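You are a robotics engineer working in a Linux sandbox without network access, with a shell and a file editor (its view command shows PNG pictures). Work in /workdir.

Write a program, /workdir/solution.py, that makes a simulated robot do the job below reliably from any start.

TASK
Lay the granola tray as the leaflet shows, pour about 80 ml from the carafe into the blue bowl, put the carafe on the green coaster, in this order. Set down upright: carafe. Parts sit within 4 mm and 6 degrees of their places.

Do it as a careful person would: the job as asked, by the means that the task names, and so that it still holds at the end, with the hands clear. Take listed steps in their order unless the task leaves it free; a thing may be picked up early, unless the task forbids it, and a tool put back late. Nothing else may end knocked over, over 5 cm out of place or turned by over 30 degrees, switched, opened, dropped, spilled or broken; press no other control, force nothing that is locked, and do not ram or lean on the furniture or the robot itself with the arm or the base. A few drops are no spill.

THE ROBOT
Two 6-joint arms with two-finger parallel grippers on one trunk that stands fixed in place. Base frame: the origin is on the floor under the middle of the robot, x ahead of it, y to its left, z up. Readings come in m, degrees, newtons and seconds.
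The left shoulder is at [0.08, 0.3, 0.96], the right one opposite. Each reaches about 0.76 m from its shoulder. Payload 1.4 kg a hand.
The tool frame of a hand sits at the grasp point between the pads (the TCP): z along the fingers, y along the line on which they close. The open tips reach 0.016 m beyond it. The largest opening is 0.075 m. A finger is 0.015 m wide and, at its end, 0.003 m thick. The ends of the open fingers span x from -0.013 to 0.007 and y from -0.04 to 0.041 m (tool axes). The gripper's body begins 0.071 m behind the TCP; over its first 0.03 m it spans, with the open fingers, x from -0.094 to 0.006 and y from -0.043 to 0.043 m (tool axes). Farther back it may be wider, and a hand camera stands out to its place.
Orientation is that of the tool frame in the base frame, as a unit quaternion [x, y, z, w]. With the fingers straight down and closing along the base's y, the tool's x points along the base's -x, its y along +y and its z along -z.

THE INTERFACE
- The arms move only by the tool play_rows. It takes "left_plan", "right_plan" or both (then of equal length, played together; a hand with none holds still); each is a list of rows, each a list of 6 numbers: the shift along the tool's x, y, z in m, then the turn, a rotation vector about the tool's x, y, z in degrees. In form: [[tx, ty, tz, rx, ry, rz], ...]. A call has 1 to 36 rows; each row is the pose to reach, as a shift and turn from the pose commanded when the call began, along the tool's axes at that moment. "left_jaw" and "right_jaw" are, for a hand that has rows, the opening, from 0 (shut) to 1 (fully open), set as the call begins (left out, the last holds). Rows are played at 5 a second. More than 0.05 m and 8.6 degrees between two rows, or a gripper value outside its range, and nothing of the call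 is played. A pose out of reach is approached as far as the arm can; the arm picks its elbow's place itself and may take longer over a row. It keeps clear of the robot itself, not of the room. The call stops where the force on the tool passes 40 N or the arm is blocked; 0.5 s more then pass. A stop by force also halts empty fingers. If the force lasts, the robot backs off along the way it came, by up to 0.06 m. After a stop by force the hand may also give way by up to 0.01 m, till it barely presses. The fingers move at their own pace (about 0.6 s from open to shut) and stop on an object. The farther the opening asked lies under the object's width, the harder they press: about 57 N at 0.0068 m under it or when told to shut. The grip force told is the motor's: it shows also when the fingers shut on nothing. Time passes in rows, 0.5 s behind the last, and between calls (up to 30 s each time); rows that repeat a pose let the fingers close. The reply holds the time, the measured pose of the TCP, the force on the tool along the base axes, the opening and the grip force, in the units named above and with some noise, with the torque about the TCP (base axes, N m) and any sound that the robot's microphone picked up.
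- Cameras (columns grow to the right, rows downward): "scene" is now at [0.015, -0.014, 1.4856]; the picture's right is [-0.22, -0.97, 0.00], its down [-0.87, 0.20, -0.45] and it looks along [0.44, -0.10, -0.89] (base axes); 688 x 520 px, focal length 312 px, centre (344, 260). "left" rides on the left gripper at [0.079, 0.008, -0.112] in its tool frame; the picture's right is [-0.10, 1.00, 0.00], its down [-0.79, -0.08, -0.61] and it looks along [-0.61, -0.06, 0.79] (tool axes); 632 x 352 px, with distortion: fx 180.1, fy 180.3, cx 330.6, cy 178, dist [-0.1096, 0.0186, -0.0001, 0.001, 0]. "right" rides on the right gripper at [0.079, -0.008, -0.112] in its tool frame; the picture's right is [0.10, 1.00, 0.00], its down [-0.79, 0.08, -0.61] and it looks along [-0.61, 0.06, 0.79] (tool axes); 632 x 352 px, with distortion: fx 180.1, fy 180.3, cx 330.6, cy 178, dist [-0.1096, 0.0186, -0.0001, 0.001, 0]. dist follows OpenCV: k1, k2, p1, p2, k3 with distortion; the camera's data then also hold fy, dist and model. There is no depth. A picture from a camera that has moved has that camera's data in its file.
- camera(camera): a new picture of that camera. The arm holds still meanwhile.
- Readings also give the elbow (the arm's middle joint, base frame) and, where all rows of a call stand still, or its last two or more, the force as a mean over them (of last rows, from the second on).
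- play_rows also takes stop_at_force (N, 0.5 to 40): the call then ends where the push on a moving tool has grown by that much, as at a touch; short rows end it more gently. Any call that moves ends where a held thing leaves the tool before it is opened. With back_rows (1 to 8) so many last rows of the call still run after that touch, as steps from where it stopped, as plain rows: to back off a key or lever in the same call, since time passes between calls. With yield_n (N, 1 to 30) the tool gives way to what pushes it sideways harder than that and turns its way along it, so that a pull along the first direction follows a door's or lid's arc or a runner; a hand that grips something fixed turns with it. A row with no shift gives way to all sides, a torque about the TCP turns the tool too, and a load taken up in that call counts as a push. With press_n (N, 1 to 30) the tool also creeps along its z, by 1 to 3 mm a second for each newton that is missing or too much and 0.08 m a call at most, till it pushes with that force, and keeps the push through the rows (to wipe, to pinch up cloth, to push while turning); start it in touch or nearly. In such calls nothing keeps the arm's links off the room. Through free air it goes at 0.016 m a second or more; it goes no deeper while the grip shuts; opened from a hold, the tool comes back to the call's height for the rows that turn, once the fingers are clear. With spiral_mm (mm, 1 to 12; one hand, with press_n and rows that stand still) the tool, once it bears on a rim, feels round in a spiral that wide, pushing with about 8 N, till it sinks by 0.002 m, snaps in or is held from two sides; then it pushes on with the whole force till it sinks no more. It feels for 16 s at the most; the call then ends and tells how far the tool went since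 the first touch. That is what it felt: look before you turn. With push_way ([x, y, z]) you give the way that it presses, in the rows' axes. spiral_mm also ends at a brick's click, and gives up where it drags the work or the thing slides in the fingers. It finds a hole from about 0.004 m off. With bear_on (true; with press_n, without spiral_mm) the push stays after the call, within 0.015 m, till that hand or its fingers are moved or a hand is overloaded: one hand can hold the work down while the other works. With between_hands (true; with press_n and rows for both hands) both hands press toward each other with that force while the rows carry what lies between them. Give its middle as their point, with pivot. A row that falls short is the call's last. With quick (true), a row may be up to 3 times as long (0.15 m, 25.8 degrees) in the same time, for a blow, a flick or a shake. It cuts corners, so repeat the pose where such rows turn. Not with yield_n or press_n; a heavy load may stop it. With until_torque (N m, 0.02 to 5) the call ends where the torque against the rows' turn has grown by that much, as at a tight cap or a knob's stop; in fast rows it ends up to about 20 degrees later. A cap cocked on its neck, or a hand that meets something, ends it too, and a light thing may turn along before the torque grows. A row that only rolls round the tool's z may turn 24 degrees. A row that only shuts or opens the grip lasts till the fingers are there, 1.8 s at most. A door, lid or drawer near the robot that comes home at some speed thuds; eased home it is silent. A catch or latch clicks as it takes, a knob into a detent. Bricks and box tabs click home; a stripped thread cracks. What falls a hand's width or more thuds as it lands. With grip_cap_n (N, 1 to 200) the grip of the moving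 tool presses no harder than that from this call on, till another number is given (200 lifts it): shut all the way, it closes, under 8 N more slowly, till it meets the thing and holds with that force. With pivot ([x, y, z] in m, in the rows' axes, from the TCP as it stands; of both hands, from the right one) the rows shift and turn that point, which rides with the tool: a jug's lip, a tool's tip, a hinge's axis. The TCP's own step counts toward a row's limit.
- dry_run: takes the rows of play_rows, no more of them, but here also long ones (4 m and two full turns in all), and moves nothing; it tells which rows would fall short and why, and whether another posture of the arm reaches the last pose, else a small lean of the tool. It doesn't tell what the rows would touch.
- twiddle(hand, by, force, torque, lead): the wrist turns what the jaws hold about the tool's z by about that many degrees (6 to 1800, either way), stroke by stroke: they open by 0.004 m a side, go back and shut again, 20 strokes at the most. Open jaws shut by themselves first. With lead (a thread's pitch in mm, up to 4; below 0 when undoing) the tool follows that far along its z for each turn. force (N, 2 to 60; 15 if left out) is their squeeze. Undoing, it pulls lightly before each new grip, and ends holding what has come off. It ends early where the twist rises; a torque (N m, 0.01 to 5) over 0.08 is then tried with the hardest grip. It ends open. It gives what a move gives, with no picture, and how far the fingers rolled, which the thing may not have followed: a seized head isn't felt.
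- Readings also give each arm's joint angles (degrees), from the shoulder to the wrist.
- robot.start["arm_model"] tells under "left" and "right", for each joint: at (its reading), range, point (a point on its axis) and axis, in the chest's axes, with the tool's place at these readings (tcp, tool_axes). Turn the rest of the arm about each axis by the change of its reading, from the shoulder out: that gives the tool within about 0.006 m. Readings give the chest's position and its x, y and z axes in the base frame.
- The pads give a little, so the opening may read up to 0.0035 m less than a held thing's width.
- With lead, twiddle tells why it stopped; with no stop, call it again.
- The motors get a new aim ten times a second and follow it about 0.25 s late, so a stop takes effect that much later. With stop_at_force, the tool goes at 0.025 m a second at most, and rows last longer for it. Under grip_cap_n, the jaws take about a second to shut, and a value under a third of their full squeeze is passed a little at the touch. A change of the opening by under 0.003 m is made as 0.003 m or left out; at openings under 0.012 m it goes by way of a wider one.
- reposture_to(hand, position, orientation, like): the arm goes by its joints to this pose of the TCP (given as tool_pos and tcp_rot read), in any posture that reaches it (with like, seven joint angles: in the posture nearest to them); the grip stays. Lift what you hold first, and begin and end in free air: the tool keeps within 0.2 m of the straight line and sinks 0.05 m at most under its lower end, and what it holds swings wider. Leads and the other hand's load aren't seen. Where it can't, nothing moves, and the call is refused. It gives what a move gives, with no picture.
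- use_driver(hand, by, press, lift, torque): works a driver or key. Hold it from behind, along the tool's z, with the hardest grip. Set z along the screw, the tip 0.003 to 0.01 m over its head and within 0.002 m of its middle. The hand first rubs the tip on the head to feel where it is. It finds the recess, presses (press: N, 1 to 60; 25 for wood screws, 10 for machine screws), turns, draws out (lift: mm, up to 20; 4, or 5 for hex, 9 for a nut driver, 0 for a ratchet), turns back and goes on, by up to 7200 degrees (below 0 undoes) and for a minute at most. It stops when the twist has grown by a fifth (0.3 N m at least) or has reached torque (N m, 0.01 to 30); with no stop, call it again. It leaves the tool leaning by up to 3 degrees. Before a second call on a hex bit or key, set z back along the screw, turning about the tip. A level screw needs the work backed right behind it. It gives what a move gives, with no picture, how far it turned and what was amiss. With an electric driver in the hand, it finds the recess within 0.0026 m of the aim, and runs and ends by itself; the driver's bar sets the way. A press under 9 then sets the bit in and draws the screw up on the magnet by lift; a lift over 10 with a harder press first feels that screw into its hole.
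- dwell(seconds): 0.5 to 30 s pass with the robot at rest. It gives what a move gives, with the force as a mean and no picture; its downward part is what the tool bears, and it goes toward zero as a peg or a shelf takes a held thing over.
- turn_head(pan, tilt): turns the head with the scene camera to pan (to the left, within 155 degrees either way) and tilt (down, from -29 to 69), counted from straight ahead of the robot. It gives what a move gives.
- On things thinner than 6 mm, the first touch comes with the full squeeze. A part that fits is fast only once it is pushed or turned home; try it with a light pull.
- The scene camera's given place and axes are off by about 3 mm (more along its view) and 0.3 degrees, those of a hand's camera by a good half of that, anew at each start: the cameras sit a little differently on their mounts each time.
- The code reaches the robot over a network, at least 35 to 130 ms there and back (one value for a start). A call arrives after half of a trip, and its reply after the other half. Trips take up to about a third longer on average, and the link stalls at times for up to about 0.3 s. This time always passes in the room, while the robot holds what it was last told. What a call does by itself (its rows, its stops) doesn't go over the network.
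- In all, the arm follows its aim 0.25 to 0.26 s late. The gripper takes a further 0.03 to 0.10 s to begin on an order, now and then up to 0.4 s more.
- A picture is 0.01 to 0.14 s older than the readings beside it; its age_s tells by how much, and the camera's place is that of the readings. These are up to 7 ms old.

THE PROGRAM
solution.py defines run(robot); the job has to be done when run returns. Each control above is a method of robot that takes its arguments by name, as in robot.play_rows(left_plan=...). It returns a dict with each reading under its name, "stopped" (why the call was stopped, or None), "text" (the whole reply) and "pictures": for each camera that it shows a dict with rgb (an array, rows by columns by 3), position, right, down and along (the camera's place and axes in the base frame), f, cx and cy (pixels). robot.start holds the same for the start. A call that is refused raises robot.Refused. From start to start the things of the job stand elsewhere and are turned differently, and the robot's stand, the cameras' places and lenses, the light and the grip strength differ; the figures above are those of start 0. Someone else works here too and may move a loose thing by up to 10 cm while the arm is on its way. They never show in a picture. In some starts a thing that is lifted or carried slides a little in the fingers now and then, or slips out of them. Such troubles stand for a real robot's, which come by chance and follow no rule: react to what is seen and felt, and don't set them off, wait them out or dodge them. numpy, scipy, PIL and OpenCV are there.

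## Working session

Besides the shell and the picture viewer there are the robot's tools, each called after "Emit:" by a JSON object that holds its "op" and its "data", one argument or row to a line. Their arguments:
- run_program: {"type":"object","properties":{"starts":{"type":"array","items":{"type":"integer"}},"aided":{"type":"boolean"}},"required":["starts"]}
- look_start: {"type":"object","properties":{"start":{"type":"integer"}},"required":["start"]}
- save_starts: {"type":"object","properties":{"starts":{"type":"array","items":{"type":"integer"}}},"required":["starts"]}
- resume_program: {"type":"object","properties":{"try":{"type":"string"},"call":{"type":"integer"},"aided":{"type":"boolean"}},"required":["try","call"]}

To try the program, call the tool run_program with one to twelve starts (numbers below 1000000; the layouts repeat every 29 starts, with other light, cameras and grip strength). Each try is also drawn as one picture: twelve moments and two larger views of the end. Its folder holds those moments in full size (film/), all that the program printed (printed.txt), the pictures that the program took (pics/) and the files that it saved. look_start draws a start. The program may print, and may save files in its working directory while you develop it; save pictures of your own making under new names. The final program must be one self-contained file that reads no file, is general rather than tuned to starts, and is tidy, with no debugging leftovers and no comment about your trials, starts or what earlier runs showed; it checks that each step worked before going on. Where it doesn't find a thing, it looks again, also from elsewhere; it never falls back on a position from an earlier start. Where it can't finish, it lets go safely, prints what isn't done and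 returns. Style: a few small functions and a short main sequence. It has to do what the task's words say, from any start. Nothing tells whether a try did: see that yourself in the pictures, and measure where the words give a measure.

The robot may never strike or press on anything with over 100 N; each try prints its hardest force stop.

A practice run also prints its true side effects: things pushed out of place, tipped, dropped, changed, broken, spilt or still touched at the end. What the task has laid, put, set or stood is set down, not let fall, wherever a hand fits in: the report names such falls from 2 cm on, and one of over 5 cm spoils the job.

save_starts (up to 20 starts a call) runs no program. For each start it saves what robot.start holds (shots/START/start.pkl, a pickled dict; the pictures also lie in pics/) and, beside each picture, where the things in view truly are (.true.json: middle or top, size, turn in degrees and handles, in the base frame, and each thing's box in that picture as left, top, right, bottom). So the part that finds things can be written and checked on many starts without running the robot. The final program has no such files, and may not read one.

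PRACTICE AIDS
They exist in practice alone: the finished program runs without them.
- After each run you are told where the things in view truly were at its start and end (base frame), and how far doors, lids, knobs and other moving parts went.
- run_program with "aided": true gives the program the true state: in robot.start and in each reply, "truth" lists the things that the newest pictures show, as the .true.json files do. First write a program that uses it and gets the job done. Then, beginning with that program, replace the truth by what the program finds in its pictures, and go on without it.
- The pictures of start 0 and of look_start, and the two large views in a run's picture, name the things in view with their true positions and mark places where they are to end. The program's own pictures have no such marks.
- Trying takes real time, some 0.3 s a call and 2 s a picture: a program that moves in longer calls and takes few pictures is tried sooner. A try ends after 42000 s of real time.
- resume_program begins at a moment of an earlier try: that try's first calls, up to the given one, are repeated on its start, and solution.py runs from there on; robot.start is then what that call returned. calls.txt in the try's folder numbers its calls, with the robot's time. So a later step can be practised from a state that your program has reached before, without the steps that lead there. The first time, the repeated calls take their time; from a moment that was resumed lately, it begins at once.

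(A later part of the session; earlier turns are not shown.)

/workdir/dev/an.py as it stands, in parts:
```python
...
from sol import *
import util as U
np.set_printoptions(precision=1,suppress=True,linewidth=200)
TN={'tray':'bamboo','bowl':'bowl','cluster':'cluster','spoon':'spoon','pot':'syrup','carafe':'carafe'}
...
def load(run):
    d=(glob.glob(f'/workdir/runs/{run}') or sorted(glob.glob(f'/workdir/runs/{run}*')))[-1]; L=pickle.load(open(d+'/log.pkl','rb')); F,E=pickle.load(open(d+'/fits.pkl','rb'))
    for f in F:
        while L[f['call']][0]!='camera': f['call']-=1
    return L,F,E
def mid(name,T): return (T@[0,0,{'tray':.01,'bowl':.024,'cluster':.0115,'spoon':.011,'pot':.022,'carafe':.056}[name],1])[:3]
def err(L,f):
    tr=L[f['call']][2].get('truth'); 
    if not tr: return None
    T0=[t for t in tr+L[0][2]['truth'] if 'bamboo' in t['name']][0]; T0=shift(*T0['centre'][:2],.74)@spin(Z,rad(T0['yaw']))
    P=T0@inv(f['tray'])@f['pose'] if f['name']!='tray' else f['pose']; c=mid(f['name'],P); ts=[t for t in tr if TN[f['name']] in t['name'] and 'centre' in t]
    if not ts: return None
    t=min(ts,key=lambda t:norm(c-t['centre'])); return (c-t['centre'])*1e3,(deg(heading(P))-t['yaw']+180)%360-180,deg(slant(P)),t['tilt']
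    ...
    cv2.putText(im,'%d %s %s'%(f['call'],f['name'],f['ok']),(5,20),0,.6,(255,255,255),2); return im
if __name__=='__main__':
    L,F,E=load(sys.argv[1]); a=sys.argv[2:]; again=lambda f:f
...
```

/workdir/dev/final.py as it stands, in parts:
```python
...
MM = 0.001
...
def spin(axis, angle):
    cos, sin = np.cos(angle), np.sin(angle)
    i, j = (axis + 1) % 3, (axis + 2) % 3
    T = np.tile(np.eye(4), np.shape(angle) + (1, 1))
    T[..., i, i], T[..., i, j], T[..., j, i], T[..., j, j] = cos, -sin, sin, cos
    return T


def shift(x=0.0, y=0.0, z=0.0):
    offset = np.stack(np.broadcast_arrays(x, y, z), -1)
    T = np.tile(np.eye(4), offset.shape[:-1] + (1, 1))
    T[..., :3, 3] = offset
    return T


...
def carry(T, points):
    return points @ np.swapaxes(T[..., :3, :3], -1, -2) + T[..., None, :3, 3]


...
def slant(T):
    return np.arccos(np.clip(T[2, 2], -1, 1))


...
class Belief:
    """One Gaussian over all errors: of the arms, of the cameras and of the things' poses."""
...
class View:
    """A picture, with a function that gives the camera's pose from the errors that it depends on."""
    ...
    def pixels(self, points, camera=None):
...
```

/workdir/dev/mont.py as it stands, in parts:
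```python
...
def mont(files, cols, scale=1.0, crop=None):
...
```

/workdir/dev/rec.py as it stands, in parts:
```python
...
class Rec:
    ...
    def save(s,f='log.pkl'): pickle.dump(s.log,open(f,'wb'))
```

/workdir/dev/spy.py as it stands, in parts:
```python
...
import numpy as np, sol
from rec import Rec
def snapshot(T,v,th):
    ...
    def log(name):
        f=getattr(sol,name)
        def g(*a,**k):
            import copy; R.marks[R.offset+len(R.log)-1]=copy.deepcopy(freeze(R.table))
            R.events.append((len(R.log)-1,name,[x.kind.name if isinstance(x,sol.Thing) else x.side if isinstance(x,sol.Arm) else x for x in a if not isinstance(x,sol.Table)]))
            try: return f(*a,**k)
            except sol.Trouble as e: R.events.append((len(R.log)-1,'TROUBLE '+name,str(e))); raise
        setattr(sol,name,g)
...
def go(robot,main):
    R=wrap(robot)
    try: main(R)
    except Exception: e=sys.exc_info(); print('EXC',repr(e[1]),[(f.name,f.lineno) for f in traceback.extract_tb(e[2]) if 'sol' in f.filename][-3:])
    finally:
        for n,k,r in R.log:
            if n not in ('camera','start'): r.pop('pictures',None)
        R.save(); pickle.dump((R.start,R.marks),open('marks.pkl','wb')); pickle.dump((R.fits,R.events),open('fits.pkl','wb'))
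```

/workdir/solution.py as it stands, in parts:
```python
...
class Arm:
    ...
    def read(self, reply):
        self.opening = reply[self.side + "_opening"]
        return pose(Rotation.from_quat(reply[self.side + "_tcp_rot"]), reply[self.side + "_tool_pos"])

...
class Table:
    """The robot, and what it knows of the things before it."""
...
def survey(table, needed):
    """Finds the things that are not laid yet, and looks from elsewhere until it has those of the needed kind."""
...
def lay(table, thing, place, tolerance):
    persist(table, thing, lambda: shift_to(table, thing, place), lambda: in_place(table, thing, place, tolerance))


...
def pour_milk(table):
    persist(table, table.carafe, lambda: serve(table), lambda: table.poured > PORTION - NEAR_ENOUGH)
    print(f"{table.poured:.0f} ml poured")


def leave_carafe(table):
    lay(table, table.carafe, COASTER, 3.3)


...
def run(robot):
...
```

View /workdir/dev/a.png

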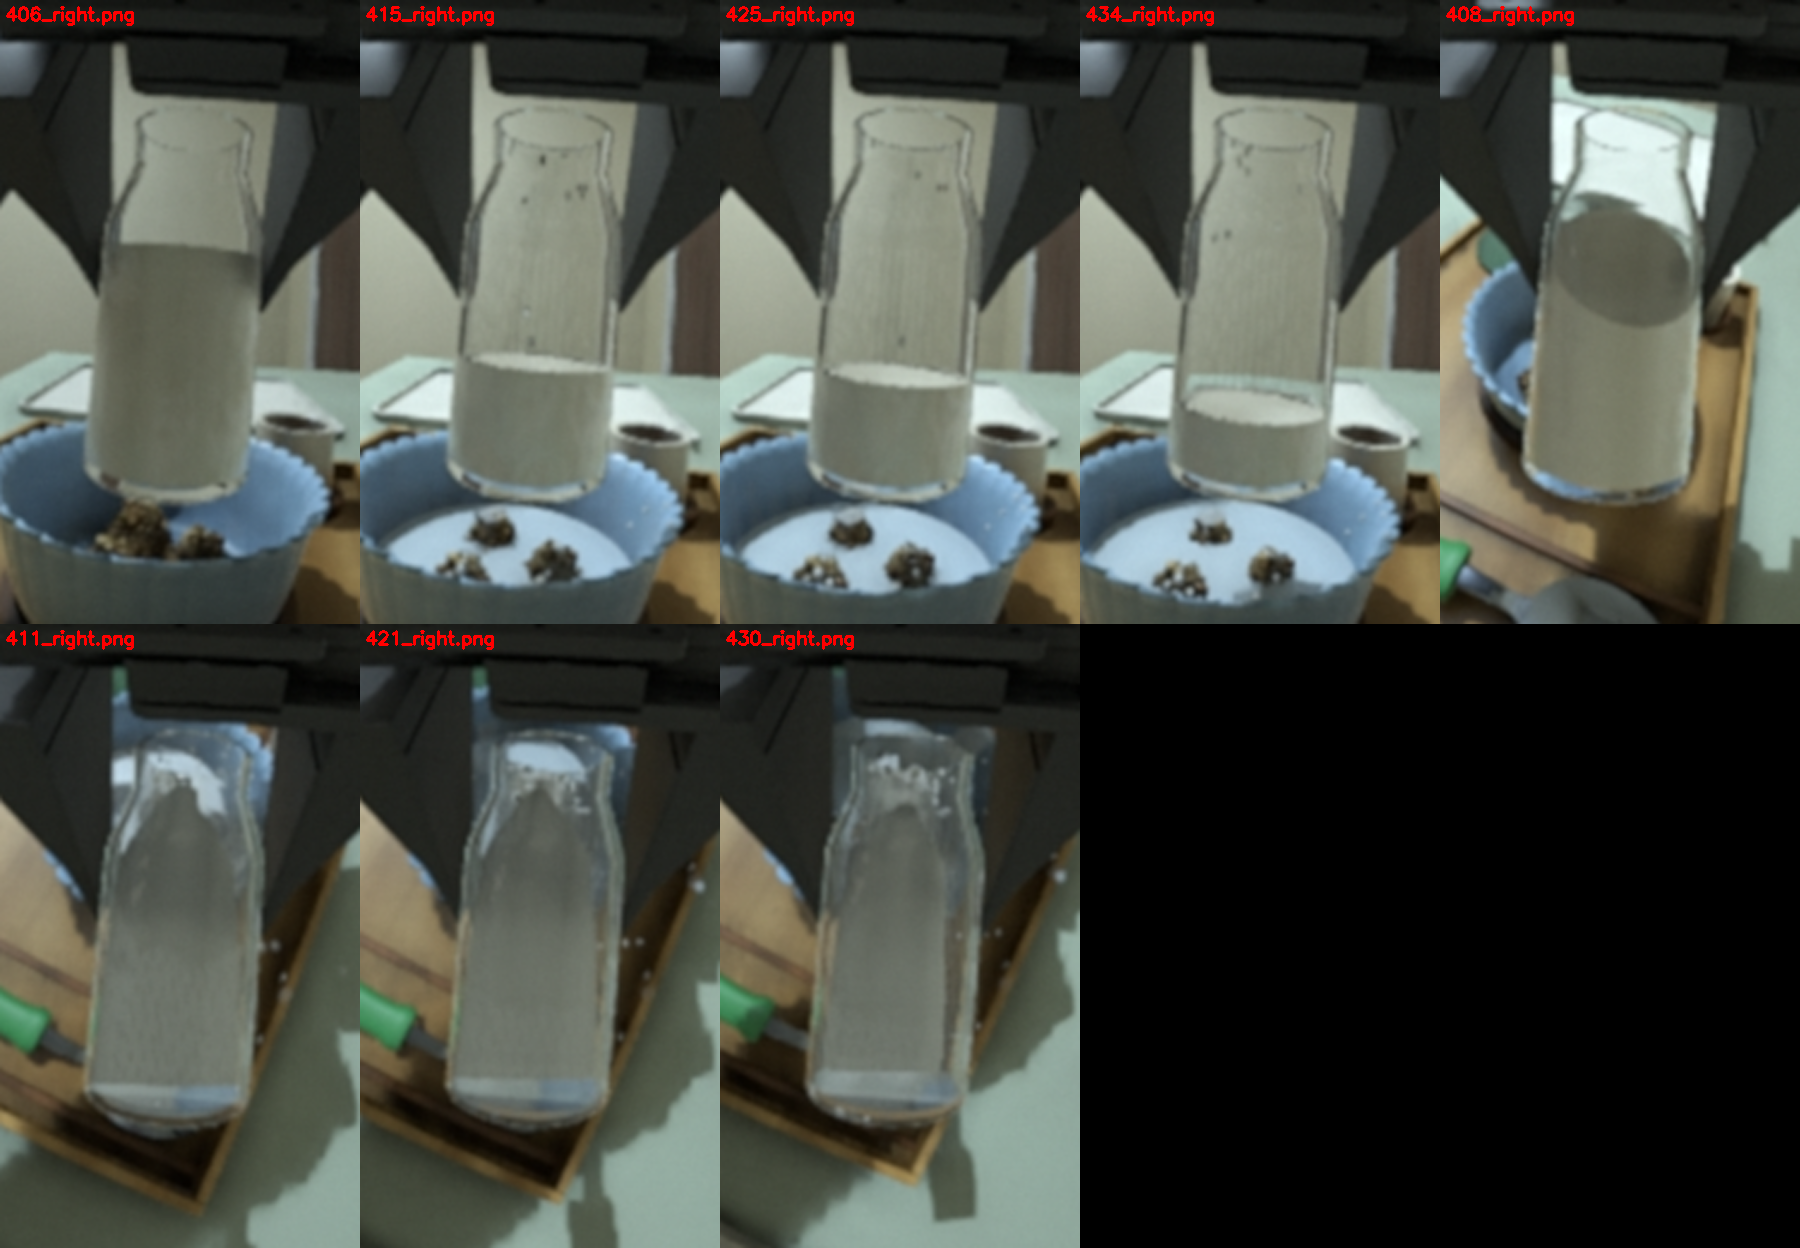

